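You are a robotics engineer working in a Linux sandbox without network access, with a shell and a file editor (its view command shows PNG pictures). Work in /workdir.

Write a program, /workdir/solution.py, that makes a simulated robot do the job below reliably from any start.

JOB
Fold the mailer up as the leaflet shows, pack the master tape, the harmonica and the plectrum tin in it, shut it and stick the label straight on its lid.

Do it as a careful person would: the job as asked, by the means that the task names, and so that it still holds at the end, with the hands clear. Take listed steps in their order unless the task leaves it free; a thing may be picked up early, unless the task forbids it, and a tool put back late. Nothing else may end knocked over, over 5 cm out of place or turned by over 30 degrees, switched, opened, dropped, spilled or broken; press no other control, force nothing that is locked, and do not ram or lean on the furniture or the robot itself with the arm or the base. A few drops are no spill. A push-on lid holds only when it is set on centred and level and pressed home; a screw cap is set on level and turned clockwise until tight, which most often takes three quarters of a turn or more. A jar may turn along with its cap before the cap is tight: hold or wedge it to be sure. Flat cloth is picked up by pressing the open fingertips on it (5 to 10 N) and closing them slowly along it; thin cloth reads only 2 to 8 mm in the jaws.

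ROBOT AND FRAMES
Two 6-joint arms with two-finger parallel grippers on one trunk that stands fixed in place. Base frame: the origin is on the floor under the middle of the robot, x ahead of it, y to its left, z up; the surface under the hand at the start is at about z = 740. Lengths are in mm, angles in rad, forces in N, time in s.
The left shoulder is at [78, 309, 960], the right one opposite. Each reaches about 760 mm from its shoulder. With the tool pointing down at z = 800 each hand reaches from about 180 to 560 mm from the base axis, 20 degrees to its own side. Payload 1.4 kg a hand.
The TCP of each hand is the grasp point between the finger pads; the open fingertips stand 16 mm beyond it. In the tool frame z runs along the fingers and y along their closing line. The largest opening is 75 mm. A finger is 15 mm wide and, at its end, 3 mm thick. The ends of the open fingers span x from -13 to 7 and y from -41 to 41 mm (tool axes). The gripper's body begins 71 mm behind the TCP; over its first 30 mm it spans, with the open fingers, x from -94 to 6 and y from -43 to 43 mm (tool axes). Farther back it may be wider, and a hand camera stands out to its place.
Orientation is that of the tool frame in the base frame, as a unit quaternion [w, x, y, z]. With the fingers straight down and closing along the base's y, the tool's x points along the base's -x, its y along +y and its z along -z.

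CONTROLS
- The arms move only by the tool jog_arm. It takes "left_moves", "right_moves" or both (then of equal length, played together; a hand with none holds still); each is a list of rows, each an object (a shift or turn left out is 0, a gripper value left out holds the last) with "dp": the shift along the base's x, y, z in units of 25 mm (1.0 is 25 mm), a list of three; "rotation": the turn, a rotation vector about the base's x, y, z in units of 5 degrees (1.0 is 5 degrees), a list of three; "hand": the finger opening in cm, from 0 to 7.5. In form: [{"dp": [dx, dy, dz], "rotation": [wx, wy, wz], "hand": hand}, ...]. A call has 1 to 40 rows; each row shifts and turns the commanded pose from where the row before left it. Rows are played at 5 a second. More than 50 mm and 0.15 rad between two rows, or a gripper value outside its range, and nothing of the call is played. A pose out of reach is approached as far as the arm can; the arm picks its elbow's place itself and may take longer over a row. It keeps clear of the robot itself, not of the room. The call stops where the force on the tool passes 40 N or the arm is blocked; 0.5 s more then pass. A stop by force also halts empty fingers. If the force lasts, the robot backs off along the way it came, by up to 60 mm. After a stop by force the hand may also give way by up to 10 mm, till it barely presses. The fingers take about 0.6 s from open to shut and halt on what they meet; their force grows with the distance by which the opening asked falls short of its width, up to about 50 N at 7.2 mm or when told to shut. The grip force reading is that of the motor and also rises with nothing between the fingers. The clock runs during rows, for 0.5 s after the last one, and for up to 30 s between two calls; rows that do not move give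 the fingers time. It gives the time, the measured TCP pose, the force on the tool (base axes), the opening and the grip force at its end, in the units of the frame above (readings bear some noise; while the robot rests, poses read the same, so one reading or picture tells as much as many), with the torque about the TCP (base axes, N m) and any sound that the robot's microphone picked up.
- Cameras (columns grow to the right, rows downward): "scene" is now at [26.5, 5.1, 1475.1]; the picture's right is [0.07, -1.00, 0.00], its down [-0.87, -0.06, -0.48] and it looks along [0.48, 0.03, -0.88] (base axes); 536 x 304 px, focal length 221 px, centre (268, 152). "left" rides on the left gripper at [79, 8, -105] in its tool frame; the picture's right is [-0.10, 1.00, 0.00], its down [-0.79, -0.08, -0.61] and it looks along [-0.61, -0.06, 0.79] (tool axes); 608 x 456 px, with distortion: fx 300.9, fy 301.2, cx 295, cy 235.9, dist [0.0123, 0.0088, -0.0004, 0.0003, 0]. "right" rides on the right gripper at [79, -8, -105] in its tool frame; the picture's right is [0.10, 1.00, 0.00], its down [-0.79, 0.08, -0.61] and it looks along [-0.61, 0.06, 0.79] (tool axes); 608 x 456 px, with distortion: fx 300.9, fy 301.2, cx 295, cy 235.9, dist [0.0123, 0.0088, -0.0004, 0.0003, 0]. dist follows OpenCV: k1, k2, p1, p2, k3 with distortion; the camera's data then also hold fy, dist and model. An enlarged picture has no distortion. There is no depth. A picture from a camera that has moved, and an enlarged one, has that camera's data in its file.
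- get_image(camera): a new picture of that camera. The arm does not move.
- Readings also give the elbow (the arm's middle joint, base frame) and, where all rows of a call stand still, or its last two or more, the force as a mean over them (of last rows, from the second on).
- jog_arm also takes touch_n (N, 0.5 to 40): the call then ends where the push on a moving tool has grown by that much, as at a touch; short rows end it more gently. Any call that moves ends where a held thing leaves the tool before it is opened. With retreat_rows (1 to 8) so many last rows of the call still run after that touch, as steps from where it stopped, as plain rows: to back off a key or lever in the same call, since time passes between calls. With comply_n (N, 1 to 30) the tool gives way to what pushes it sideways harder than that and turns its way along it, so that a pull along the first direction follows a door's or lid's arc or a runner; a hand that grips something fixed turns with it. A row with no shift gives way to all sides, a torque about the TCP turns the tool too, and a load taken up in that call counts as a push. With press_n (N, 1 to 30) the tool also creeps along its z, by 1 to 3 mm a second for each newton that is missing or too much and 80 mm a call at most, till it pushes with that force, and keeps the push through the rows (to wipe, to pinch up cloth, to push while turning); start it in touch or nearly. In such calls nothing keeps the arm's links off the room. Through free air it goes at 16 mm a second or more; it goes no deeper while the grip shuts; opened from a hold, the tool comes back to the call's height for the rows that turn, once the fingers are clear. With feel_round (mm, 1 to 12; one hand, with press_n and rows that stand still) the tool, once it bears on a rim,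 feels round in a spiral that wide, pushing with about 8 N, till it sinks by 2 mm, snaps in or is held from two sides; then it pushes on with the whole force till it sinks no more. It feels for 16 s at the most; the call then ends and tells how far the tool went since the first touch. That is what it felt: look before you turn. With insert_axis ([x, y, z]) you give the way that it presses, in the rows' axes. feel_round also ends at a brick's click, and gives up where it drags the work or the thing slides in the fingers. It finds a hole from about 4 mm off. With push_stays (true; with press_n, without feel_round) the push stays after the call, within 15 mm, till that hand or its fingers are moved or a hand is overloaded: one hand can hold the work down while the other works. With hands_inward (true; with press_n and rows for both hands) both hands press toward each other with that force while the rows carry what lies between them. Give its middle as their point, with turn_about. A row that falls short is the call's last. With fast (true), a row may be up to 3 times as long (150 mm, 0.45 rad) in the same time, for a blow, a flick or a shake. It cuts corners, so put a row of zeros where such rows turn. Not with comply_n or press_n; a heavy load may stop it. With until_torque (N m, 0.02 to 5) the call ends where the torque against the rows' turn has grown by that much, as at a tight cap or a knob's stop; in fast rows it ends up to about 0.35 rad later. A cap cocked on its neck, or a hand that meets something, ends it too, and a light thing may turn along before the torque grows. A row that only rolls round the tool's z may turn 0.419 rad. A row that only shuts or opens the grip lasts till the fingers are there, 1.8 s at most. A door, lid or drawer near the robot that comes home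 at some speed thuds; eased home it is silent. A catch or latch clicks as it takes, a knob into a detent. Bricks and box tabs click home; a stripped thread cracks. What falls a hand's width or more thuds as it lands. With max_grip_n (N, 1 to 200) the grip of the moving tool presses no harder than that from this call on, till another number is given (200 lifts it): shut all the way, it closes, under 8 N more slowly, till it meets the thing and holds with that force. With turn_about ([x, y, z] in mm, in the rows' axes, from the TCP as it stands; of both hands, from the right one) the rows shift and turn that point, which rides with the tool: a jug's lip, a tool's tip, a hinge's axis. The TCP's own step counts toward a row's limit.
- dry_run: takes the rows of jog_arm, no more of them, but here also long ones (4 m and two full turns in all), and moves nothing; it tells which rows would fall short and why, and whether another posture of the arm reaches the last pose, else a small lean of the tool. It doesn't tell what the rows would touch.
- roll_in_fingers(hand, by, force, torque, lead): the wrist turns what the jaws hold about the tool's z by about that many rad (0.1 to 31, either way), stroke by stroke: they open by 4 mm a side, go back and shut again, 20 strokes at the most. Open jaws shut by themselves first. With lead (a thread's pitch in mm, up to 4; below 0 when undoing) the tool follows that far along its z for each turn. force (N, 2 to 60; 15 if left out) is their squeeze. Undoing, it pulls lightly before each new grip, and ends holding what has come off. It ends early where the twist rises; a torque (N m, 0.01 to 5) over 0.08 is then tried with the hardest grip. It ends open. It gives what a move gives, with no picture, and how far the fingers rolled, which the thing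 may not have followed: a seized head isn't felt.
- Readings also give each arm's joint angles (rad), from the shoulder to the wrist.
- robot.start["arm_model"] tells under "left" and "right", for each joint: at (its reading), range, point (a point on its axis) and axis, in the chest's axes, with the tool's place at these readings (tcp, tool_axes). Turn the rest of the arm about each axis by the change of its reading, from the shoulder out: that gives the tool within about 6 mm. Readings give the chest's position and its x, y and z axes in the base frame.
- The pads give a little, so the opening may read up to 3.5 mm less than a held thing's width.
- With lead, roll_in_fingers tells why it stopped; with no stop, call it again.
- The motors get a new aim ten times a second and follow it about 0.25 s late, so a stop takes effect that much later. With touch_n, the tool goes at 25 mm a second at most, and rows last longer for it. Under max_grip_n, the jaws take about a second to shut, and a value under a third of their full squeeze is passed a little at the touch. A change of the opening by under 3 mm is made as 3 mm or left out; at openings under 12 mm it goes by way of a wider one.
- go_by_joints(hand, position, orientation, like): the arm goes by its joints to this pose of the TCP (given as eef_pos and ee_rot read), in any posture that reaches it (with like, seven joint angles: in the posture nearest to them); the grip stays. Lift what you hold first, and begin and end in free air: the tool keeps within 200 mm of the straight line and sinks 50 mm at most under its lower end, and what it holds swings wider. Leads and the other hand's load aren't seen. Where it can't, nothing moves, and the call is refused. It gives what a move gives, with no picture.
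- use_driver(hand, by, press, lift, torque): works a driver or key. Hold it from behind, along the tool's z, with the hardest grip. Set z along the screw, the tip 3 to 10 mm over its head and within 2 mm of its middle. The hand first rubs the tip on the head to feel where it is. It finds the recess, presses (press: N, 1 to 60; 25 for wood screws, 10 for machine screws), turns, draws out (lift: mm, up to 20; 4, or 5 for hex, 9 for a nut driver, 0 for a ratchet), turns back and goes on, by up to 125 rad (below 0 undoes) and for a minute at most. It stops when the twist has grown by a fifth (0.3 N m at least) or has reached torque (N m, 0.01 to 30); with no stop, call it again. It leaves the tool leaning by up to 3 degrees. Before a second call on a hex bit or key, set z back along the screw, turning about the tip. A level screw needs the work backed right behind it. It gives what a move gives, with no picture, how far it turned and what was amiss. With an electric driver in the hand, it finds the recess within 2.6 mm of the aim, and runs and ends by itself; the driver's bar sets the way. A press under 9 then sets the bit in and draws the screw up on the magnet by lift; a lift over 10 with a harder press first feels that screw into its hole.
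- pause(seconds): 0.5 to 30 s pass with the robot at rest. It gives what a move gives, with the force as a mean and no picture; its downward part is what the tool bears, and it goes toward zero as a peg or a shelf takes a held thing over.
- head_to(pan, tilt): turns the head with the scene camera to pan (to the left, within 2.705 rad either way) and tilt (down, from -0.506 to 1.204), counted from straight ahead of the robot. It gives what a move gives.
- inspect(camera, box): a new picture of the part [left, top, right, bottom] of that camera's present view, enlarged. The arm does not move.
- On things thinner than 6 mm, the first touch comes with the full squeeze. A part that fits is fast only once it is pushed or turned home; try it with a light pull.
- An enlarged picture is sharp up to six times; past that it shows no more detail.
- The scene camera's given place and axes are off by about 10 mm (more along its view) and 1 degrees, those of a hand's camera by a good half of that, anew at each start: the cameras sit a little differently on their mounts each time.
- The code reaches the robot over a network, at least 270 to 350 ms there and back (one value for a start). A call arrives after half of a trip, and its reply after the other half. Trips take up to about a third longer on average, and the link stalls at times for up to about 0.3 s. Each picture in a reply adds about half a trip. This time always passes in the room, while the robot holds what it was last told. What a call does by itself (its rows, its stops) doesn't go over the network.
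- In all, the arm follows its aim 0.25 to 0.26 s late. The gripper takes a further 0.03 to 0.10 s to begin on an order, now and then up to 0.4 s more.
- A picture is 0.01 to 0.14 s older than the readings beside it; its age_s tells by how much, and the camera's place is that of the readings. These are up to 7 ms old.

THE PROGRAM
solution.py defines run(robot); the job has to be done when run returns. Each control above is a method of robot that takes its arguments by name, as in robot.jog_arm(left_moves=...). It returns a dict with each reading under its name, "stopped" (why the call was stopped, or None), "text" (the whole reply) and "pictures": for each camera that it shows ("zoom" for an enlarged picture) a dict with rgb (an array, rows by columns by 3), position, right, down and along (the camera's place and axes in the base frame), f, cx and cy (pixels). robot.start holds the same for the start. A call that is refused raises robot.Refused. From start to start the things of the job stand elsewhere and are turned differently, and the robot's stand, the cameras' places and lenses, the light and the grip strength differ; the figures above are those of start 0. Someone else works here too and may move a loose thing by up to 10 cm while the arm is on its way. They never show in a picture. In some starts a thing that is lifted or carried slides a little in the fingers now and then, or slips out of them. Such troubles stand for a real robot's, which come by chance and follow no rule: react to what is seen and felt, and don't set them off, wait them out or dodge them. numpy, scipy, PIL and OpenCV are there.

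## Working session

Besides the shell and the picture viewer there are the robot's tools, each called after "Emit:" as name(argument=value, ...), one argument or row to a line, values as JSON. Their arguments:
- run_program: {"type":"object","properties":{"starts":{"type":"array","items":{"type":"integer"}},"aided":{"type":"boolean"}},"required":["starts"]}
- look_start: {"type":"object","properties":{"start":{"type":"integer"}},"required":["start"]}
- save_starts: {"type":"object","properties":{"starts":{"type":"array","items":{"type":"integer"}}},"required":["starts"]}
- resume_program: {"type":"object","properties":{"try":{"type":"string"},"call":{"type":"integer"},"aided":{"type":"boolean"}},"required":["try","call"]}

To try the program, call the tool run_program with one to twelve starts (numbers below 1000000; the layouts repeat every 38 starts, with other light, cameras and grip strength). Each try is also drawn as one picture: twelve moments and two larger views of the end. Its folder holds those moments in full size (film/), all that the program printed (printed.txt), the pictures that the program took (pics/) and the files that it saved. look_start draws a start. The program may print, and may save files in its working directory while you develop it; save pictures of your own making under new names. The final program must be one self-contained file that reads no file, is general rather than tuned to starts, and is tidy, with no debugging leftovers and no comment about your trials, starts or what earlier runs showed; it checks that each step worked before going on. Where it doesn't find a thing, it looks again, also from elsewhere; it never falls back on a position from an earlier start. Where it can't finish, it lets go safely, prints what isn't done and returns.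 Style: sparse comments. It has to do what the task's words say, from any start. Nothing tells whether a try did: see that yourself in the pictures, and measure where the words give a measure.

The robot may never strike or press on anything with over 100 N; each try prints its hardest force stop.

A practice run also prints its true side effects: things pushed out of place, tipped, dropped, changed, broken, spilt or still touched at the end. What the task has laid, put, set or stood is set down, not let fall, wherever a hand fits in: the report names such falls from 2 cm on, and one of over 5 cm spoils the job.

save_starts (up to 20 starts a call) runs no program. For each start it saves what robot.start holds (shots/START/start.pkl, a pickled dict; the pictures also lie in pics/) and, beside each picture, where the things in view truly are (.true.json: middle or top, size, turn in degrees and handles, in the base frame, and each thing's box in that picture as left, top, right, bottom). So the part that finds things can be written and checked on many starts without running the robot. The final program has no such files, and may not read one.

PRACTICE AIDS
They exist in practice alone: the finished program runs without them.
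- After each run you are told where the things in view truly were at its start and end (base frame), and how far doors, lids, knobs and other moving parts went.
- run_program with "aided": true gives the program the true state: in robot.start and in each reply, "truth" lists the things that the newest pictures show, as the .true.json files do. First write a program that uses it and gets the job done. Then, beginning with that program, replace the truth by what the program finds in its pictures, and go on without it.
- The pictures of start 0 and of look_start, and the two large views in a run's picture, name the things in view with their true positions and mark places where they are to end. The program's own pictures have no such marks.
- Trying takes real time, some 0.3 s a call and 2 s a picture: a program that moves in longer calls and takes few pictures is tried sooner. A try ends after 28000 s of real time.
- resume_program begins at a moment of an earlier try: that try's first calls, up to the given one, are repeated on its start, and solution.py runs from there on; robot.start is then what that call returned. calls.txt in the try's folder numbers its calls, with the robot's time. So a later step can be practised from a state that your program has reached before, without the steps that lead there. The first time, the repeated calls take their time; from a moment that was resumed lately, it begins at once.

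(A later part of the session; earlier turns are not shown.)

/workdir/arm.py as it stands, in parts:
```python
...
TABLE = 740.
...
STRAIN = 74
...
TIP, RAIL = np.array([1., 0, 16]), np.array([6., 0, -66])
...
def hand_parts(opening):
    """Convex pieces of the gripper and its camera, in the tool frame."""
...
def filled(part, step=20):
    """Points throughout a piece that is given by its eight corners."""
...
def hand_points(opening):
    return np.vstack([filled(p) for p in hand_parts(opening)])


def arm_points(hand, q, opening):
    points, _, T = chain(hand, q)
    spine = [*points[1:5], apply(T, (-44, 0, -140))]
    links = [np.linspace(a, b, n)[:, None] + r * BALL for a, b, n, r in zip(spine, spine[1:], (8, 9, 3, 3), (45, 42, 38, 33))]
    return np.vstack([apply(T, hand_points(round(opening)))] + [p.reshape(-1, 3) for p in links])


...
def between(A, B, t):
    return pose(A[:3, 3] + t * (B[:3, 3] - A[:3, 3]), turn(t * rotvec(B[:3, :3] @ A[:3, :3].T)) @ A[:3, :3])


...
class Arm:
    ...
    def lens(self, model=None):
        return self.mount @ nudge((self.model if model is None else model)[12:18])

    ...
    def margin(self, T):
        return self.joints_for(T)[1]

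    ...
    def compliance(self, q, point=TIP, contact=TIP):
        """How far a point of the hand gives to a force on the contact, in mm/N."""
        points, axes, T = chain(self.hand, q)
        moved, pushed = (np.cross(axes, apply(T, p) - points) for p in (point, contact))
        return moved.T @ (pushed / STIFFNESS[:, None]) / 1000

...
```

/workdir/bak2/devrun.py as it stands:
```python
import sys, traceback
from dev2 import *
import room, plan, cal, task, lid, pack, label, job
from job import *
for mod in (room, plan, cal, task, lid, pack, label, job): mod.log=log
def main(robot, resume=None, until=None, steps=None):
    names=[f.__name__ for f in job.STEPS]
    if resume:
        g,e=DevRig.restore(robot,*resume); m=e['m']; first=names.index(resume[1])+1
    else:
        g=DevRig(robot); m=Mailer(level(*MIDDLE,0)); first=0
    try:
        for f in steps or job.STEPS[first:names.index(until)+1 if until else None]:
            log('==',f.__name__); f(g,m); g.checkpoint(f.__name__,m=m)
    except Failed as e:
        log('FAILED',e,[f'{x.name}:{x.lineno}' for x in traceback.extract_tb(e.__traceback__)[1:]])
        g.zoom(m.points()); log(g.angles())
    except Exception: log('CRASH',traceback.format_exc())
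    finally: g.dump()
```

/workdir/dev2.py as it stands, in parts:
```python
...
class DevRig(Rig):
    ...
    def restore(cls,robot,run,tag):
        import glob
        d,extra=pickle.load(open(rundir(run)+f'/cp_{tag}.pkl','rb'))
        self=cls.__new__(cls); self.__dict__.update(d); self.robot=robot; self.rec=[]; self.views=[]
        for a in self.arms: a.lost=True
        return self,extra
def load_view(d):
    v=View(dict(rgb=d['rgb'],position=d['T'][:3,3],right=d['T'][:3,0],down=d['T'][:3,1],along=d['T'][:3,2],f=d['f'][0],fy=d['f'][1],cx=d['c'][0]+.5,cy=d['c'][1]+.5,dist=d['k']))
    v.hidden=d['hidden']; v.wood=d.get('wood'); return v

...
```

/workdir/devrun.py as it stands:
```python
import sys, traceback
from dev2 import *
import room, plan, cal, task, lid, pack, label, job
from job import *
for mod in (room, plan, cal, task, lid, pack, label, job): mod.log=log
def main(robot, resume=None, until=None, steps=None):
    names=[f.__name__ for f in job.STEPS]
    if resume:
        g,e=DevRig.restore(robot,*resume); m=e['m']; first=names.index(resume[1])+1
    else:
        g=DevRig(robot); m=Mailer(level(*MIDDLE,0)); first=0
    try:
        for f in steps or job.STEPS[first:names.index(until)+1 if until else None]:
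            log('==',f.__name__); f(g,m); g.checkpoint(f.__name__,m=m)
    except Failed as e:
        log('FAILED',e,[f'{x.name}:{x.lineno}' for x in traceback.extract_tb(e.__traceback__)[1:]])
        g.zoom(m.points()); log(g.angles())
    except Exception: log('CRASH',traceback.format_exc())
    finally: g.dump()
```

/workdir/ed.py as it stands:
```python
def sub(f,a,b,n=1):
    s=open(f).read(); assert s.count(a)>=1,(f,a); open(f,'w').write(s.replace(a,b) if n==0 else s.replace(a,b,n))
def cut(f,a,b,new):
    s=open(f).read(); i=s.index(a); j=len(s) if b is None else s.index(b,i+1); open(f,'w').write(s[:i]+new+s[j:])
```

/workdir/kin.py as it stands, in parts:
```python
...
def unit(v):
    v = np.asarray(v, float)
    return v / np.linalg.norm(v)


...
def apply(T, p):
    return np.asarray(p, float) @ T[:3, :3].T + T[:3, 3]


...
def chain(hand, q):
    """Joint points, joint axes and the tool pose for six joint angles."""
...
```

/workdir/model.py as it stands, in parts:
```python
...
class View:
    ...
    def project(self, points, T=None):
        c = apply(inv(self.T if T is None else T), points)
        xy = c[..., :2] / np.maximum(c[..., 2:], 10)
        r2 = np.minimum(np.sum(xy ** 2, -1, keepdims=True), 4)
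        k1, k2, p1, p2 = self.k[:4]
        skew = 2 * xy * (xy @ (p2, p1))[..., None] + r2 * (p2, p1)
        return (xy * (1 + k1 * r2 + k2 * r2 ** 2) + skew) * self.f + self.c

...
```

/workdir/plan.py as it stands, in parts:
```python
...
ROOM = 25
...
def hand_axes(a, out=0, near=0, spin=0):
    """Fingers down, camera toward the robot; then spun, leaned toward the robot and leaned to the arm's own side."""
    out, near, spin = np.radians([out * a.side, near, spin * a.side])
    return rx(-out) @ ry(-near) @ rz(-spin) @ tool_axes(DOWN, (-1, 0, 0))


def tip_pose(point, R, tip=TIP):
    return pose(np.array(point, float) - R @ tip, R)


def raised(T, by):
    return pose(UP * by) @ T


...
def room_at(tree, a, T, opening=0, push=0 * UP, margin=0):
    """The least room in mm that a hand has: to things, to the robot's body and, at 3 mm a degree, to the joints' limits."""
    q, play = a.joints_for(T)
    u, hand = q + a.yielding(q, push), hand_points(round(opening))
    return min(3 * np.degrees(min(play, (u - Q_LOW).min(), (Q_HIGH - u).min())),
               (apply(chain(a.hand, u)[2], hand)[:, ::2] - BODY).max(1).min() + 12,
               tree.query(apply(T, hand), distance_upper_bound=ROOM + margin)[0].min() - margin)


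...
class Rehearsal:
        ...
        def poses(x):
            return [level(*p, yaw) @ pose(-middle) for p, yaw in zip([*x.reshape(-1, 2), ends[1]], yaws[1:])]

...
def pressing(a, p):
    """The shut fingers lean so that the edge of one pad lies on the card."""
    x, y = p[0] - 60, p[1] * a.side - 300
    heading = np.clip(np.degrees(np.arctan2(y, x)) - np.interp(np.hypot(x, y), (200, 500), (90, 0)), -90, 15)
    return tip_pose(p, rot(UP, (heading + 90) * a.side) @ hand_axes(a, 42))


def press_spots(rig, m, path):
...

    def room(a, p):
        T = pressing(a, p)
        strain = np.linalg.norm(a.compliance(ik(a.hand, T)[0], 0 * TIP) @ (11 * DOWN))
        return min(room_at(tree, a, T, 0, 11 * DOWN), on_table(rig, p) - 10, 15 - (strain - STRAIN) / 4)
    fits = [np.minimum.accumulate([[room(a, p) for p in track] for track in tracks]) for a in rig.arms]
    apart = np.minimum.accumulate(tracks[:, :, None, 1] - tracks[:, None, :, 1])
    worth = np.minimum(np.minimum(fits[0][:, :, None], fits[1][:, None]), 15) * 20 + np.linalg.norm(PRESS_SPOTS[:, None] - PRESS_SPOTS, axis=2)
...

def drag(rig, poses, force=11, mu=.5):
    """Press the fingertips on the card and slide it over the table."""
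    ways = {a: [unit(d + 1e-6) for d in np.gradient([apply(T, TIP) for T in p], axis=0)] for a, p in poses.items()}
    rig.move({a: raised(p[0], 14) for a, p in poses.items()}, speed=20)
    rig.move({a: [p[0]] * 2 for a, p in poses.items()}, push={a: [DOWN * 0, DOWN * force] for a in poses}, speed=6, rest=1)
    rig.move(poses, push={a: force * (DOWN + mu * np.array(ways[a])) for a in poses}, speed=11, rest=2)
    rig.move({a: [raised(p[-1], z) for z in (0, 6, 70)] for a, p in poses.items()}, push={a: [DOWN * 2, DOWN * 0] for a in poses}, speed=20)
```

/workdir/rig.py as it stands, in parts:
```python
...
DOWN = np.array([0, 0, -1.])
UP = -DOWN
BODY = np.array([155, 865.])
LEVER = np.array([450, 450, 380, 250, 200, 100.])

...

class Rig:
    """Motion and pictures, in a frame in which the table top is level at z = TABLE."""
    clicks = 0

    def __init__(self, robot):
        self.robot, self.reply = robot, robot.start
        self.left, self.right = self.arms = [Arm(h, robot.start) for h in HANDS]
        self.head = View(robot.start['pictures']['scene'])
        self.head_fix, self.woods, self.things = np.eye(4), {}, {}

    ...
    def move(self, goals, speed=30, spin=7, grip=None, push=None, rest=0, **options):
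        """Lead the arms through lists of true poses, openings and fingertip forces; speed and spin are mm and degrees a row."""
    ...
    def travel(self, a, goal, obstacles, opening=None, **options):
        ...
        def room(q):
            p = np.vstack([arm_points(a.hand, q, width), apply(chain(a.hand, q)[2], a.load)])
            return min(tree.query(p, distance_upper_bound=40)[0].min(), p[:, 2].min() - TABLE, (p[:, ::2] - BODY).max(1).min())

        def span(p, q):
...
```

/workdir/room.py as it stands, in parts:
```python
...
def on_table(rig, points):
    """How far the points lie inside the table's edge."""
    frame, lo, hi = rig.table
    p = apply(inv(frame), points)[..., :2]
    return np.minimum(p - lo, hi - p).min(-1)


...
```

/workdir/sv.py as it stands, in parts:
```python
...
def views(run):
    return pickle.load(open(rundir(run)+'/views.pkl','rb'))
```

```bash
cd /workdir && cat > d2.py <<'E'
from devrun import *
out=pickle.load(open('runs/075_start0/dry.pkl','rb'))
print(out[0][2][:600])
res=[]
for h,path,text in out:
    rows=[int(x) for x in re.findall(r"row (\d+)[^;)]*?robot's body",text)]
    if not rows or min(rows)<8: continue
    T=between(path[min(rows)-2],path[min(rows)-1],.5)
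    d=lambda p:(apply(T,p)[:,::2]-(150,855)).max(1).min()
    parts=hand_parts(0)
    res.append((d(np.vstack([filled(p,5) for p in parts[:10]])),*[d(filled(p,5)) for p in parts[10:]],d(np.array([[82,0,-118.]])),(arm_points(h,ik(h,T)[0],0)[len(hand_points(0)):,::2]-(150,855)).max(1).min(),*apply(T,(82,0,-118))))
res=np.array(res); print(len(res)); print(res[np.argsort(-res[:,:6].min(1))][::2].round().astype(int))
E
python3 d2.py
```

```text
left hand would fall short: row 25, 26, 27, 28, 29, 30, 31, 32, 33, 34, 35, 36 (row 25: the arm would meet the robot's body; short by 4.0 mm and 0.0 rad; no clear posture reaches the last pose from here; it does with the tool turned by [-0.105, 0.401, -0.314] rad about the base axes)
147
[[  35   37   68  116   57   47   72   60  175 -298  927]
 [  43   31   55   63   89   95  123   60  273  303  890]
 [  43   31   55   61   91  104  132   60  282   39  879]
 [  32   30   48   56   74   81  109   60  259 -330  882]
 [  41   30   55   84   53   33   62   60  212 -179  898]
 [  76   51   30   60   61   58   87   12  237 -205  856]
 [  30   30   49  101   65   52   72   60  144  329  927]
 [  46   30   47   67   52   39   63   46  213  250  802]
 [  39   29   56   92   50   51   77   60  196 -277  932]
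 [  44   28   49   57   79   88  114   55  264  224  842]
 [  46   27   42   63   46   32   58   60  208 -332  847]
 [  45   26   38   52   58   52   76   45  226  411  827]
 [  34   26   43   55   62   57   80   60  230 -132  915]
 [  39   32   61  100   38   25   43   60  193 -218  896]
 [  45   24   30   46   51   46   73   37  223  -63  850]
 [  30   23   51  104   62   58   76   60  140  140  931]
 [  44   22   28   40   46   47   73   43  210  326  928]
 [  39   30   58   92   45   21   52   60  202  399  879]
 [  26   21   48  103   38   35   54   58  125   18  909]
 [  41   19   20   38   31   24   52   31  202 -144  840]
 [  21   17   38   94   33   19   37   50   94  192  892]
 [  41   18   16   33   44   49   79   17  229  100  788]
 [  29   15   29   86   30   29   58   43  121  -49  913]
 [  39   26   50   93   32   15   35   60  165 -171  890]
 [ 112  110  126  184   43   14   31   60  181 -391  826]
 [  42   19   13   62   21   25   56   10  160  282  911]
 [ 104  103  125  181   42   13   31   60  181 -308  842]
 [  68   44   30   81   22   13   32    8  179  279  887]
 [ 111  107  121  182   42   12   32   60  182 -285  856]
 [ 107  102  120  180   41   11   32   60  182  133  842]
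 [  92   82  102  159   40    9   36   60  186 -356  846]
 [   9   18   45  100   17   13   39   55  112  -70  894]
 [  90   92  117  173   39    9   30   60  180  100  855]
 [  43   29   52   88   30    8   35   54  185  296  789]
 [ 115  104  107  173   40    8   33   60  183 -346  857]
 [ 101   86   93  155   39    8   37   60  187  283  858]
 [  41   18   26   48   24    7   36   44  186  217  859]
 [  33   17   37   84   24    7   28   55  142   69  883]
 [ 120  109   98  164   36    6   30   60  180   72  820]
 [  18    9   37   82   11    6   36   54  153  264  891]
 [ 117  103   90  156   36    6   32   60  182 -145  859]
 [  81   69   88  144   33    6   31   43  181   27  869]
 [  85   64   57  114   33    5   37   41  187  259  856]
 [ 108   96  102  167   37    5   31   60  181  235  842]
 [  95   75   71  132   34    5   36   60  186   12  851]
 [  63   65   95  148   36    5   32   60  182  327  849]
 [  42   17    5   28   31   37   67    5  217 -105  789]
 [  33   14   23   72   20    5   30   34  136   55  885]
 [  79   57   47  101   30    4   36   47  186   16  836]
 [  10   31   59  112   15    4   31   60  133 -395  886]
 [ 101   91   96  161   26    4   17   60  167 -155  869]
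 [  80   56   38   91   28    3   34   28  184  -76  818]
 [ 113   97   76  142   32    3   29   60  179  328  823]
 [  84   68   77  135   27    3   27   60  177 -208  862]
 [  89   75   84  145   30    2   29   60  179  120  852]
 [  21   14   41   94    5    2   32   48  125  381  887]
 [  40   27   52   91   25    1   29   60  179  183  860]
 [  99   81   74  139   29    1   28   60  178   73  857]
 [  80   70   90  147   30    1   27   60  177  136  841]
 [ 109   92   74  140   30    0   27   60  177 -265  818]
 [  35   18   29   81   13    0   23   41  146  295  878]
 [ 102   84   74  139   30   -1   29   60  179  120  823]
 [  71   59   82  135   27   -2   25   60  175  220  820]
 [  36   13    9   45   16   -2   27   10  177 -446  761]
 [  40   25   46   85   20   -3   25   43  175 -124  760]
 [  33   14   29   73   16   -3   22   47  140   15  877]
 [  49   48   79  130   27   -3   26   60  176  350  847]
 [  73   56   57  118   17   -5   17   60  167   -4  867]
 [  39   26   49   90   18   -5   22   54  172  234  799]
 [  40   24   42   84   17   -6   22   47  172 -341  782]
 [  71   49   38   93   19   -7   25   45  175 -189  802]
 [  57   33   29   62   13   -7   22   43  172  189  854]
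 [  72   51   47  103   20   -8   24   56  174  394  812]
 [  41   19   37   68   13   -8   15   60  161  -95  870]]
```

```bash
cd /workdir && cat > d3.py <<'E'
from devrun import *
out=pickle.load(open('runs/075_start0/dry.pkl','rb')); Ts=[]
for h,path,text in out:
    rows=[int(x) for x in re.findall(r"row (\d+)[^;)]*?robot's body",text)]
    if not rows or min(rows)<8: continue
    Ts.append((between(path[min(rows)-2],path[min(rows)-1],.5),h))
A=np.array([T for T,_ in Ts]); S=np.array([SIDE[h] for _,h in Ts])
def room(x,euclid=True):
    c=x[2:].reshape(-1,4); out=[]
    for k in c:
        p=np.einsum('nij,nj->ni',A[:,:3,:3],np.c_[k[0]+0*S,k[1]*S,k[2]+0*S])+A[:,:3,3]
        e=p[:,::2]-x[:2]
        out.append((np.linalg.norm(e.clip(0),axis=1)+e.max(1).clip(None,0) if euclid else e.max(1))-k[3])
    return np.array(out)
dice=np.random.default_rng(0)
for eu in (1,0):
  for K in (2,3,4):
    best=None
    for t in range(25):
        x0=np.r_[150,855,82,0,-118,33,np.array([[dice.uniform(-70,10),dice.uniform(-10,10),dice.uniform(-170,0),50] for _ in range(K-1)]).ravel()]
        r=least_squares(lambda x:np.r_[room(x,eu).min(0),(x[:2]-(150,855))/2],x0,loss='soft_l1',f_scale=2)
        if best is None or r.cost<best.cost: best=r
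    e=room(best.x,eu); print(eu,K,round(best.cost),best.x[:2],best.x[2:].reshape(-1,4).round().tolist(),np.bincount(e.argmin(0)),np.percentile(e.min(0),[0,5,50,95,100]))
E
timeout 500 python3 d3.py
```

```text
1 2 763 [154.4 850.5] [[84.0, 9.0, -119.0, 25.0], [-41.0, 2.0, -54.0, 78.0]] [73 74] [-20.2 -11.4   0.2   8.   30.3]
1 3 590 [152.2 849.5] [[84.0, 9.0, -119.0, 27.0], [-52.0, 8.0, -58.0, 82.0], [-9.0, -36.0, -51.0, 39.0]] [73 46 28] [-13.1  -5.6   0.1   8.2  29.4]
1 4 474 [152.  849.6] [[85.0, 9.0, -119.0, 27.0], [-10.0, 43.0, -58.0, 33.0], [-17.0, -34.0, -51.0, 44.0], [-37.0, -1.0, -168.0, 41.0]] [73 28 40  6] [-17.   -5.    0.1   7.   28.8]
0 2 801 [157.2 847.8] [[83.0, 9.0, -118.0, 22.0], [-41.0, 2.0, -55.0, 76.0]] [72 75] [-19.7 -11.9   0.2   8.7  30.3]
0 3 682 [156.5 848.3] [[84.0, 9.0, -119.0, 22.0], [-26.0, -22.0, -55.0, 53.0], [-8.0, 46.0, -60.0, 25.0]] [70 47 30] [-16.8  -7.8   0.3   9.2  37.7]
0 4 516 [157.6 848. ] [[83.0, 9.0, -118.0, 22.0], [-4.0, -38.0, -58.0, 29.0], [-9.0, 44.0, -60.0, 26.0], [-86.0, -27.0, -61.0, 40.0]] [69 35 31 12] [-16.7  -5.5   0.1   4.4  33.5]
```

```bash
cd /workdir && python3 - <<'E'
from ed import *
sub('rig.py',"BODY = np.array([155, 865.])\n","BODY = np.array([155, 850.])\nBULK = np.array([(84, 0, -119, 28), (-41, 0, -54, 80.)])\n")
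sub('rig.py','''class Rig:
''','''def body_room(T):
    """How far a hand is from where the robot would stop it for its own body."""
    return ((apply(T, BULK[:, :3])[:, ::2] - BODY).max(1) - BULK[:, 3]).min()


class Rig:
''')
sub('rig.py','''            p = np.vstack([arm_points(a.hand, q, width), apply(chain(a.hand, q)[2], a.load)])
            return min(tree.query(p, distance_upper_bound=40)[0].min(), p[:, 2].min() - TABLE, (p[:, ::2] - BODY).max(1).min())
''','''            T = chain(a.hand, q)[2]
            p = np.vstack([arm_points(a.hand, q, width), apply(T, a.load)])
            return min(tree.query(p, distance_upper_bound=40)[0].min(), p[:, 2].min() - TABLE, (p[:, ::2] - BODY).max(1).min(), body_room(T) + 12)
''')
sub('plan.py','''               (apply(chain(a.hand, u)[2], hand)[:, ::2] - BODY).max(1).min() + 12,
               tree.query(apply(T, hand), distance_upper_bound=ROOM + margin)[0].min() - margin)''','''               body_room(chain(a.hand, u)[2]) + 5, tree.query(apply(T, hand), distance_upper_bound=ROOM + margin)[0].min() - margin)''')
sub('plan.py','''    def room(a, p):
        T = pressing(a, p)
        strain = np.linalg.norm(a.compliance(ik(a.hand, T)[0], 0 * TIP) @ (11 * DOWN))
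        return min(room_at(tree, a, T, 0, 11 * DOWN), on_table(rig, p) - 10, 15 - (strain - STRAIN) / 4)
    fits = [np.minimum.accumulate([[room(a, p) for p in track] for track in tracks]) for a in rig.arms]
''','''    pushes = np.stack([drag_forces(track) for track in tracks.swapaxes(0, 1)], 1)

    def room(a, p, push):
        T = pressing(a, p)
        strain = np.linalg.norm(a.compliance(ik(a.hand, T)[0], 0 * TIP) @ (11 * DOWN))
        return min(room_at(tree, a, T, 0, push), room_at(tree, a, T, 0, 11 * DOWN), on_table(rig, p) - 10, 15 - (strain - STRAIN) / 4)
    fits = [np.minimum.accumulate([[room(a, *spot) for spot in zip(*stage)] for stage in zip(tracks, pushes)]) for a in rig.arms]
''')
cut('plan.py','def drag(rig',None,'''def drag_forces(track):
    return np.array([11 * (DOWN + .5 * unit(d + 1e-6)) for d in np.gradient(track, axis=0)])


def drag(rig, poses):
    """Press the fingertips on the card and slide it over the table."""
    rig.move({a: raised(p[0], 14) for a, p in poses.items()}, speed=20)
    rig.move({a: [p[0]] * 2 for a, p in poses.items()}, push={a: [DOWN * 0, DOWN * 11] for a in poses}, speed=6, rest=1)
    rig.move(poses, push={a: drag_forces([apply(T, TIP) for T in p]) for a, p in poses.items()}, speed=11, rest=2)
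    rig.move({a: [raised(p[-1], z) for z in (0, 6, 70)] for a, p in poses.items()}, push={a: [DOWN * 2, DOWN * 0] for a in poses}, speed=20)
''')
E
cat p3.py p4.py p5.py; (timeout 550 python3 p1.py $(seq 0 2 36) > o1.txt 2>&1 &) ; timeout 550 python3 p1.py $(seq 1 2 37) > o2.txt 2>&1; sleep 20; sort -n o1.txt o2.txt | cut -c1-200
```

```text
from p1 import *
import pack
plan.log=lambda *a:0
for s in map(int,sys.argv[1:]):
    g,m,t=scene(s); t0=time.time(); o=[]
    m.angles=dict(back=87,front=87,**FULL('R')); m.T,r=place_for(g,m,places(433,-93,-92),left_work,lambda rig,m:leave_wall(rig,m,rig.left),fold_flaps,shut)
    m.angles.update(FULL('L')); o.append(f'{m.T[:2,3].round()} {yaw_of(m.T):.0f} r{r:.0f}')
    for th in (TAPE,HARMONICA,TIN):
        if th.name not in t: o.append('-'); continue
        T=level(*t[th.name]['centre'][:2],t[th.name]['yaw'],752); T,r=facing(g,m,th,T); o.append(f'{T[:2,3].round()} {yaw_of(T):.0f} r{r:.0f}')
    print(s,' | '.join(o),'%.0fs'%(time.time()-t0),flush=True)
    pickle.dump(m,open(f'/tmp/m{s}.pkl','wb'))
from p1 import *
import pack
plan.log=lambda *a:0
for s in map(int,sys.argv[1:]):
    g,m,t=scene(s); t0=time.time(); o=[]; m=pickle.load(open(f'/tmp/m{s}.pkl','rb')); home=g.tray
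    things=[(th,level(*t[th.name]['centre'][:2],t[th.name]['yaw'],752)) for th in (TAPE,HARMONICA,TIN) if th.name in t]
    for i in range(len(things)):
        th,T=things[i]; r,T=facing(g,cKDTree(round_tray(g,m)),th,T); o.append(f'r{r:.0f}')
        if r<12:
            (grasp,goal),r=plan_tray(g,m,[pose((dx,dy,0))@g.tray for dx,dy in product(range(-180,121,20),range(-90,91,30))],things[i:i+1])
            o[-1]+=f' -> {(goal-g.tray)[:2,3].round()} r{r:.0f}'; things=[(a,goal@inv(g.tray)@b) for a,b in things]; note_tray(g,goal)
    if gap(home,g.tray)[0]>0: o.append('back r%.0f'%plan_tray(g,m,[home])[1])
    print(s,' | '.join(o),'%.0fs'%(time.time()-t0),flush=True)
from p1 import *
import label
plan.log=lambda *a:0
def takes(rig,m,T,grasp,pitch): take_label(rig,m,T,grasp,pitch)
def lays(rig,m,grasp,pitch):
    L=rig.left; at=lambda y,z: label_place(m.T)@pose((0,y,z))@bent(pitch)@grasp
    touch=75*np.sin(np.radians(pitch+7)); ahead=75-75*np.cos(np.radians(pitch+7))
    rig.move({L:[at(ahead,touch+20),at(2,13),at(-35,9),at(-55,35)]},grip={L:12})
for s in map(int,sys.argv[1:]):
    g,m,t=scene(s); t0=time.time(); o=[]; m=pickle.load(open(f'/tmp/m{s}.pkl','rb')); m.angles.update(lid=90,tuck=90,wingL=90,wingR=90,front=90,back=90)
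    free=obstacles(g,'feeder'); res=[]
    for slant,flip in product(range(-60,61,10),(1,-1)):
        G=label_grasp(slant,flip)
        (_,_,p1),r1=choose(g,m,takes,[(abs(p-25)/5,(g.label,G,p)) for p in (15,25,35,45)],np.vstack([free,m.cloud()]))
        (_,p2),r2=choose(g,m,lays,[(abs(p-25)/5,(G,p)) for p in (25,35,45)])
        res.append((min(r1,r2)-abs(slant)/8,slant,flip,p1,p2,round(r1),round(r2)))
    res.sort(reverse=True)
    print(s,g.label[:2,3].round(),round(yaw_of(g.label)),round(yaw_of(m.T)),*[r[1:] for r in res[:3]],'%.0fs'%(time.time()-t0),flush=True)
0 [363 111] -176 r25 | (6/7 22 10 192) | (2/2 25 11 332) | w22 2s
1 [408 111] 179 r25 | (6/6 9 12 311) | w38 1s
2 [408 151] 179 r25 | (6/8 18 11 290) | (3/3 16 21 267) | w42 2s
3 [438 191] -176 r25 | (6/8 18 9 203) | (3/3 15 16 194) | w16 2s
4 [393 171] 179 r25 | (6/14 6 9 333) | (6/8 19 7 274) | (2/3 18 19 281) | (2/2 17 12 338) | w23 5s
5 [393  91] 179 r25 | (6/17 14 13 271) | (6/11 14 13 214) | (5/6 20 15 290) | (2/2 18 24 328) | w23 3s
6 [408 111] 179 r25 | (6/11 10 11 276) | (5/6 13 9 221) | (2/2 11 12 327) | w32 2s
7 [408 211] 179 r25 | (6/7 8 8 276) | (2/2 26 11 327) | w38 3s
8 [408  71] 179 r25 | (6/18 11 12 240) | (6/12 9 7 248) | (6/7 10 11 270) | (2/2 25 13 273) | w7 6s
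9 [408  71] 179 r25 | (3/12 21 20 276) | (6/9 19 15 178) | (4/4 18 17 339) | w21 2s
10 [408  11] 179 r25 | (6/20 15 14 217) | (5/14 14 14 244) | (6/10 17 22 170) | (5/5 16 21 256) | w14 8s
11 [408  71] -171 r13 | (3/3 16 19 266) | w20 2s
12 [423 111] 179 r25 | (6/9 7 5 272) | (4/4 13 12 338) | w53 2s
13 [423  51] 179 r23 | (6/18 15 11 159) | (6/12 15 15 136) | (6/7 15 15 147) | (2/2 10 11 237) | w17 6s
14 [363 211] -176 r25 | (6/10 17 6 151) | (3/5 22 15 247) | (3/3 10 11 270) | w15 5s
15 [408  31] 179 r25 | (6/15 18 13 199) | (6/10 15 10 185) | (4/5 21 16 295) | (2/2 25 19 329) | w11 6s
16 [363  71] 179 r25 | (5/11 13 12 176) | (6/7 23 9 226) | (2/2 25 15 257) | w20 3s
17 [438 151] -176 r22 | (5/9 15 14 167) | (5/5 25 8 246) | w12 3s
18 [423  91] -171 r9 | (3/3 11 8 264) | w13 2s
19 [423 171] 179 r25 | (4/18 14 17 200) | (5/14 17 12 232) | (6/10 1 4 219) | (4/5 12 12 275) | (2/2 20 15 245) | w20 8s
20 [408  71] 179 r25 | (6/8 18 22 190) | (3/3 23 20 342) | w24 1s
21 [393  91] 179 r23 | (5/10 14 15 153) | (6/6 16 11 249) | w23 2s
22 [408  71] 179 r25 | (6/14 7 8 346) | (6/9 9 18 262) | (4/4 19 20 339) | w61 2s
23 [363  51] 179 r25 | (4/11 20 17 223) | (6/8 14 12 190) | (3/3 19 11 316) | w15 3s
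24 [408  91] 179 r25 | (6/8 12 11 289) | (3/3 24 17 341) | w55 1s
25 [393  11] 179 r25 | (6/15 14 11 243) | (6/9 19 11 203) | (4/4 22 18 267) | w15 7s
26 [408 111] 179 r25 | (5/12 15 14 262) | (6/8 17 9 293) | (3/3 15 21 267) | w35 2s
27 [408  91] 179 r23 | (6/8 10 11 229) | (1/3 15 11 305) | (3/3 14 24 183) | w25 2s
28 [423 171] -176 r25 | (6/15 16 10 194) | (6/10 2 1 191) | (5/5 23 9 255) | w1 7s
29 [438  31] -176 r25 | (6/13 20 16 178) | (6/8 19 11 170) | (3/3 23 11 287) | w18 6s
30 [408 111] 179 r5 | (6/13 13 13 112) | (6/8 1 5 289) | (3/3 23 21 184) | w2 7s
31 [438 191] -176 r23 | (6/7 9 8 224) | (2/2 25 12 322) | w19 3s
32 [408  -9] -176 r25 | (5/11 15 23 221) | (6/6 19 16 212) | w20 2s
33 [363  11] -176 r24 | (6/10 13 13 140) | (5/5 22 11 274) | w14 3s
34 [408 171] -176 r25 | (6/19 14 11 255) | (6/14 10 11 161) | (6/8 11 11 240) | (3/3 17 12 320) | w13 7s
35 [408  11] 179 r25 | (6/18 14 11 221) | (6/12 15 18 122) | (6/7 11 11 229) | (1/2 16 16 326) | (2/2 18 16 251) | w19 5s
36 [408 111] 179 r25 | (6/15 18 9 332) | (2/10 14 13 317) | (6/8 18 14 205) | (3/3 15 22 267) | w44 3s
37 [408  51] 179 r25 | (6/12 16 15 216) | (6/7 20 15 223) | (2/2 23 18 332) | w20 2s
```

```bash
cd /workdir && for d in runs/07[34]*; do echo "$d: $(grep -E '^(under|no edge|== (back|right|left))' $d/log.txt | sed -E 's/ (fear|bear|wing|tuck|lid|front|top|inner)[LR]?=[-0-9.]+//g' | tr '\n' '|' | cut -c1-330)"; done
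```

```text
runs/073_start5: 
runs/074_start0: == back_wall|
runs/074_start1: == back_wall|under -3.98 -0.56 -21.94|under -3.7 -1.51 3.13 back=2.1|== right_wall|under -1.87 -0.49 2.33 back=81.3 outerR=2.2|== left_wall|under -3.38 1.58 1.36 back=87.6 outerR=90.0|
runs/074_start11: == back_wall|under -0.68 0.4 -23.07|under -0.76 -0.46 -23.45|under 0.26 1.07 2.32 back=2.4|== right_wall|under 0.73 0.05 2.81 back=82.3 outerR=2.4|== left_wall|under -0.29 1.13 2.37 back=87.8 outerR=90.3|
runs/074_start12: == back_wall|under -1.85 1.38 2.7 back=2.4 outerR=-0.4|== right_wall|under -1.34 1.29 2.09 back=81.6 outerR=2.7|== left_wall|under -1.78 0.95 1.76 back=88.0 outerR=90.0|
runs/074_start14: == back_wall|
runs/074_start20: == back_wall|under -3.18 -0.43 -22.83|under -2.38 -0.53 -23.71|under -3.2 -0.18 1.85 back=2.2|== right_wall|under -1.94 -0.84 2.2 back=81.7 outerR=2.1|== left_wall|under -3.82 -0.1 2.94 back=87.7 outerR=90.2|
runs/074_start21: == back_wall|
runs/074_start26: == back_wall|
runs/074_start3: == back_wall|
runs/074_start5: == back_wall|under -3.72 -0.49 -21.63|under -3.74 -0.65 -22.23|under -3.66 0.16 2.7 back=2.5|== right_wall|under -2.76 -0.49 2.95 back=80.8 outerR=2.2|== left_wall|under -2.06 0.5 1.29 back=87.8 outerR=90.0|
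runs/074_start8: == back_wall|under -3.21 0.31 3.08 back=2.1|== right_wall|under -2.53 0.28 2.38 back=81.2 outerR=2.9|== left_wall|under -3.02 0.62 0.31 back=87.8 outerR=90.0|
runs/074_start9: == back_wall|
```

```bash
cd /workdir && cat sv.py && python3 - <<'E'
from sv import *
V=pickle.load(open('runs/074_start5/views.pkl','rb'))
sel=[v for v in V if v['n'] in (296,313,331,334,335,336,402,403,404)]
print([(v['n'],v['cam']) for v in sel])
ims=[cv2.resize(v['rgb'],(456,342)) for v in sel]
ims+=[ims[0]*0]*(-len(ims)%3)
cv2.imwrite('view/a.png',np.vstack([np.hstack(ims[i:i+3]) for i in range(0,len(ims),3)])[...,::-1])
E
```

```text
"""sv.py RUN n1 n2 ...: draw model on stored views (indices), pose from truth or given"""
import sys,glob,pickle
from dev2 import *
from room import *
def draw(v,m,col=(255,255,0)):
    img=v.rgb.copy(); img[v.hidden>0]=img[v.hidden>0]*.7
    for p in m.outlines(): cv2.polylines(img,[(v.project(p)*8).round().astype('i4')],True,col,1,cv2.LINE_AA,3)
    return img
def views(run):
    return pickle.load(open(rundir(run)+'/views.pkl','rb'))
[(296, 'right'), (313, 'right'), (331, 'right'), (334, 'scene'), (335, 'left'), (336, 'right'), (402, 'scene'), (403, 'left'), (404, 'right')]
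```

View /workdir/view/a.png

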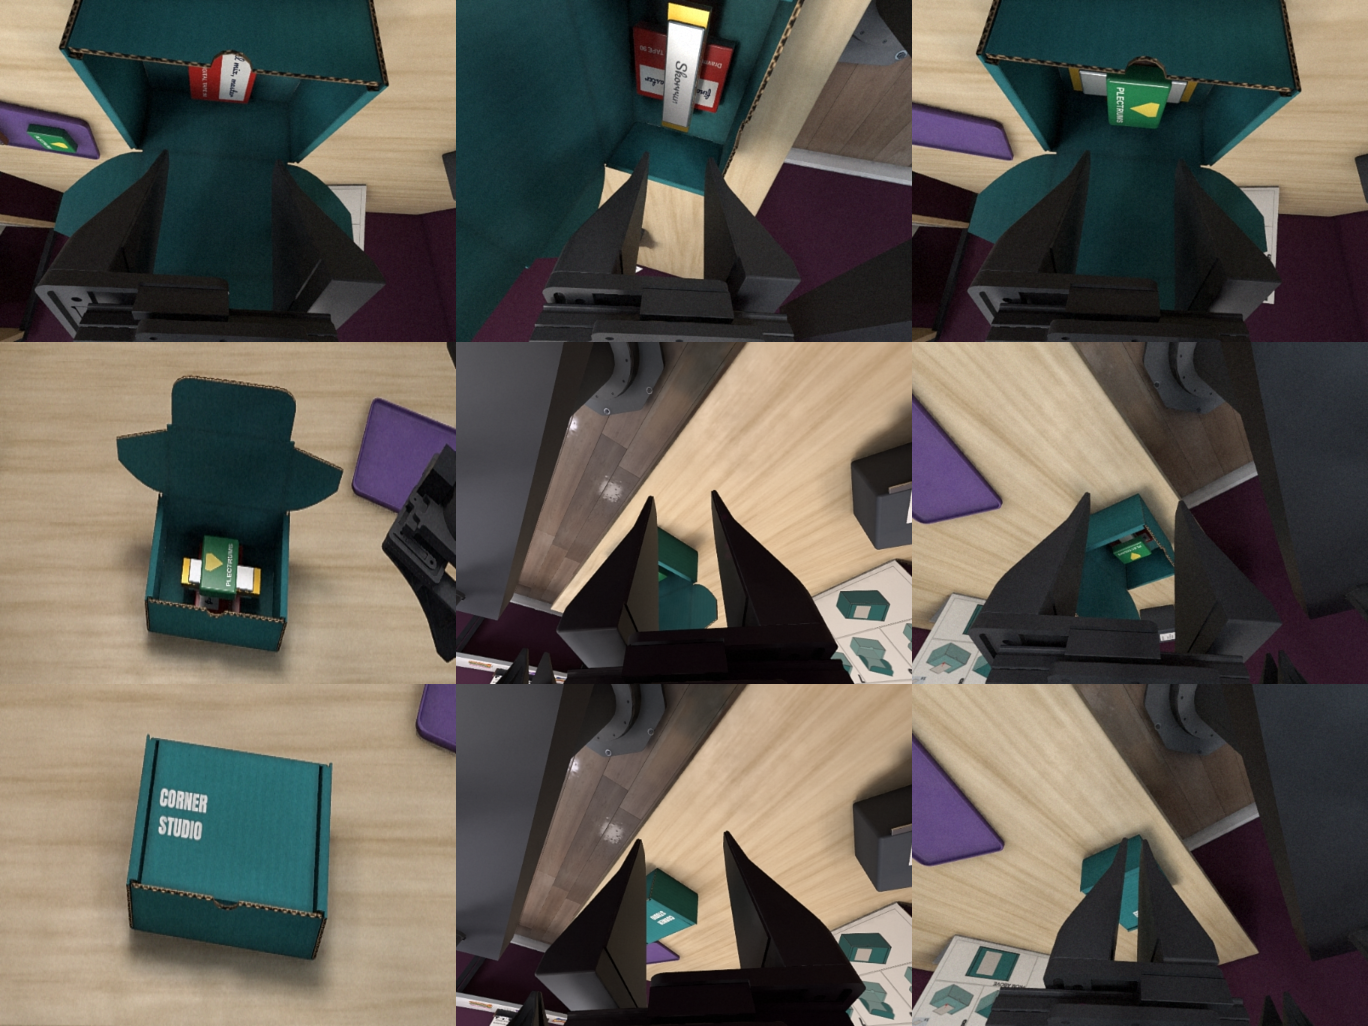

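```bash
cd /workdir && cat > d4.py <<'E'
from devrun import *
g,e=DevRig.restore(None,'074_start5','close'); m=e['m']
V=pickle.load(open('runs/074_start5/views.pkl','rb'))
for out,near,spin,tip in ((10,0,50,(270,270,190)),(32,12,55,(270,270,190)),(35,18,60,(280,260,170)),(38,15,60,(290,250,170)),(35,20,55,(280,260,180))):
  for a in g.arms:
    v=load_view([d for d in V if d['cam']==a.hand][-1])
    T=tip_pose((tip[0],tip[1]*a.side,TABLE+tip[2]),hand_axes(a,out,near,spin)); v.T=T@a.lens()
    print(out,near,spin,a.hand,'margin',round(np.degrees(a.margin(T))),'body',round(body_room(T)),'cam',v.T[:3,3].round(),[v.project(np.array([400,y,790.])).round().astype(int).tolist() for y in (-90,-40,30,110)],'tip',v.project(apply(T,TIP)).round(), 'head',g.head.project(apply(T,np.array([TIP,(82,0,-118),(-90,0,-66)]))).round().astype(int).tolist())
print(g.head.project(np.array([(400,y,740.) for y in (-230,0,230,330)])).round())
E
python3 d4.py
```

```text
10 0 50 left margin 17 body 75 cam [ 227.  348. 1030.] [[251, 318], [265, 306], [289, 287], [324, 260]] tip [302. 209.] head [[156, 189], [80, 189], [171, 149]]
10 0 50 right margin 20 body 75 cam [ 226. -355. 1036.] [[279, 268], [299, 284], [323, 304], [346, 322]] tip [296. 212.] head [[374, 190], [448, 190], [360, 150]]
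32 12 55 left margin 22 body 81 cam [209. 377. 983.] [[264, 218], [277, 209], [300, 195], [333, 173]] tip [302. 209.] head [[156, 189], [75, 209], [146, 152]]
32 12 55 right margin 28 body 81 cam [ 208. -386.  986.] [[270, 182], [290, 195], [312, 209], [332, 222]] tip [296. 212.] head [[374, 190], [453, 210], [385, 154]]
35 18 60 left margin 35 body 61 cam [214. 369. 952.] [[256, 209], [269, 200], [290, 185], [324, 161]] tip [302. 209.] head [[164, 189], [90, 213], [151, 159]]
35 18 60 right margin 38 body 61 cam [ 213. -379.  954.] [[279, 171], [299, 185], [320, 200], [339, 213]] tip [296. 212.] head [[367, 190], [439, 214], [379, 160]]
38 15 60 left margin 33 body 60 cam [230. 363. 948.] [[265, 199], [277, 190], [299, 175], [334, 152]] tip [302. 209.] head [[168, 185], [96, 206], [155, 153]]
38 15 60 right margin 41 body 60 cam [ 228. -373.  950.] [[270, 162], [290, 176], [312, 190], [331, 203]] tip [296. 212.] head [[362, 186], [433, 207], [376, 154]]
35 20 55 left margin 34 body 70 cam [206. 364. 960.] [[240, 197], [253, 188], [277, 174], [313, 151]] tip [302. 209.] head [[162, 187], [88, 216], [147, 155]]
35 20 55 right margin 38 body 70 cam [ 203. -374.  962.] [[291, 161], [312, 174], [335, 189], [356, 201]] tip [296. 212.] head [[368, 188], [440, 217], [383, 156]]
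[[332. 177.]
 [266. 177.]
 [198. 177.]
 [169. 176.]]
```

```bash
cd /workdir && sed -i 's/^for out,near,spin,tip in .*/for out,near,spin,tip in ((50,22,60,(300,250,200)),(48,25,62,(290,240,220)),(45,25,65,(280,230,230))):/' d4.py && python3 d4.py
```

```text
50 22 60 left margin 32 body 77 cam [228. 363. 949.] [[246, 122], [260, 113], [284, 97], [323, 71]] tip [302. 209.] head [[165, 177], [96, 208], [137, 146]]
50 22 60 right margin 38 body 77 cam [ 226. -372.  948.] [[282, 85], [305, 100], [329, 115], [350, 128]] tip [296. 212.] head [[365, 178], [433, 210], [394, 147]]
48 25 62 left margin 32 body 98 cam [215. 351. 970.] [[243, 115], [257, 104], [282, 83], [323, 50]] tip [302. 209.] head [[166, 177], [94, 211], [137, 147]]
48 25 62 right margin 39 body 98 cam [ 213. -360.  970.] [[283, 67], [306, 85], [332, 105], [353, 122]] tip [296. 212.] head [[365, 178], [435, 212], [393, 149]]
45 25 65 left margin 32 body 115 cam [208. 342. 986.] [[252, 123], [266, 110], [290, 86], [330, 48]] tip [302. 209.] head [[167, 179], [92, 212], [142, 150]]
45 25 65 right margin 40 body 115 cam [ 206. -352.  986.] [[276, 66], [299, 88], [323, 111], [344, 131]] tip [296. 212.] head [[363, 180], [437, 213], [388, 152]]
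[[332. 177.]
 [266. 177.]
 [198. 177.]
 [169. 176.]]
```

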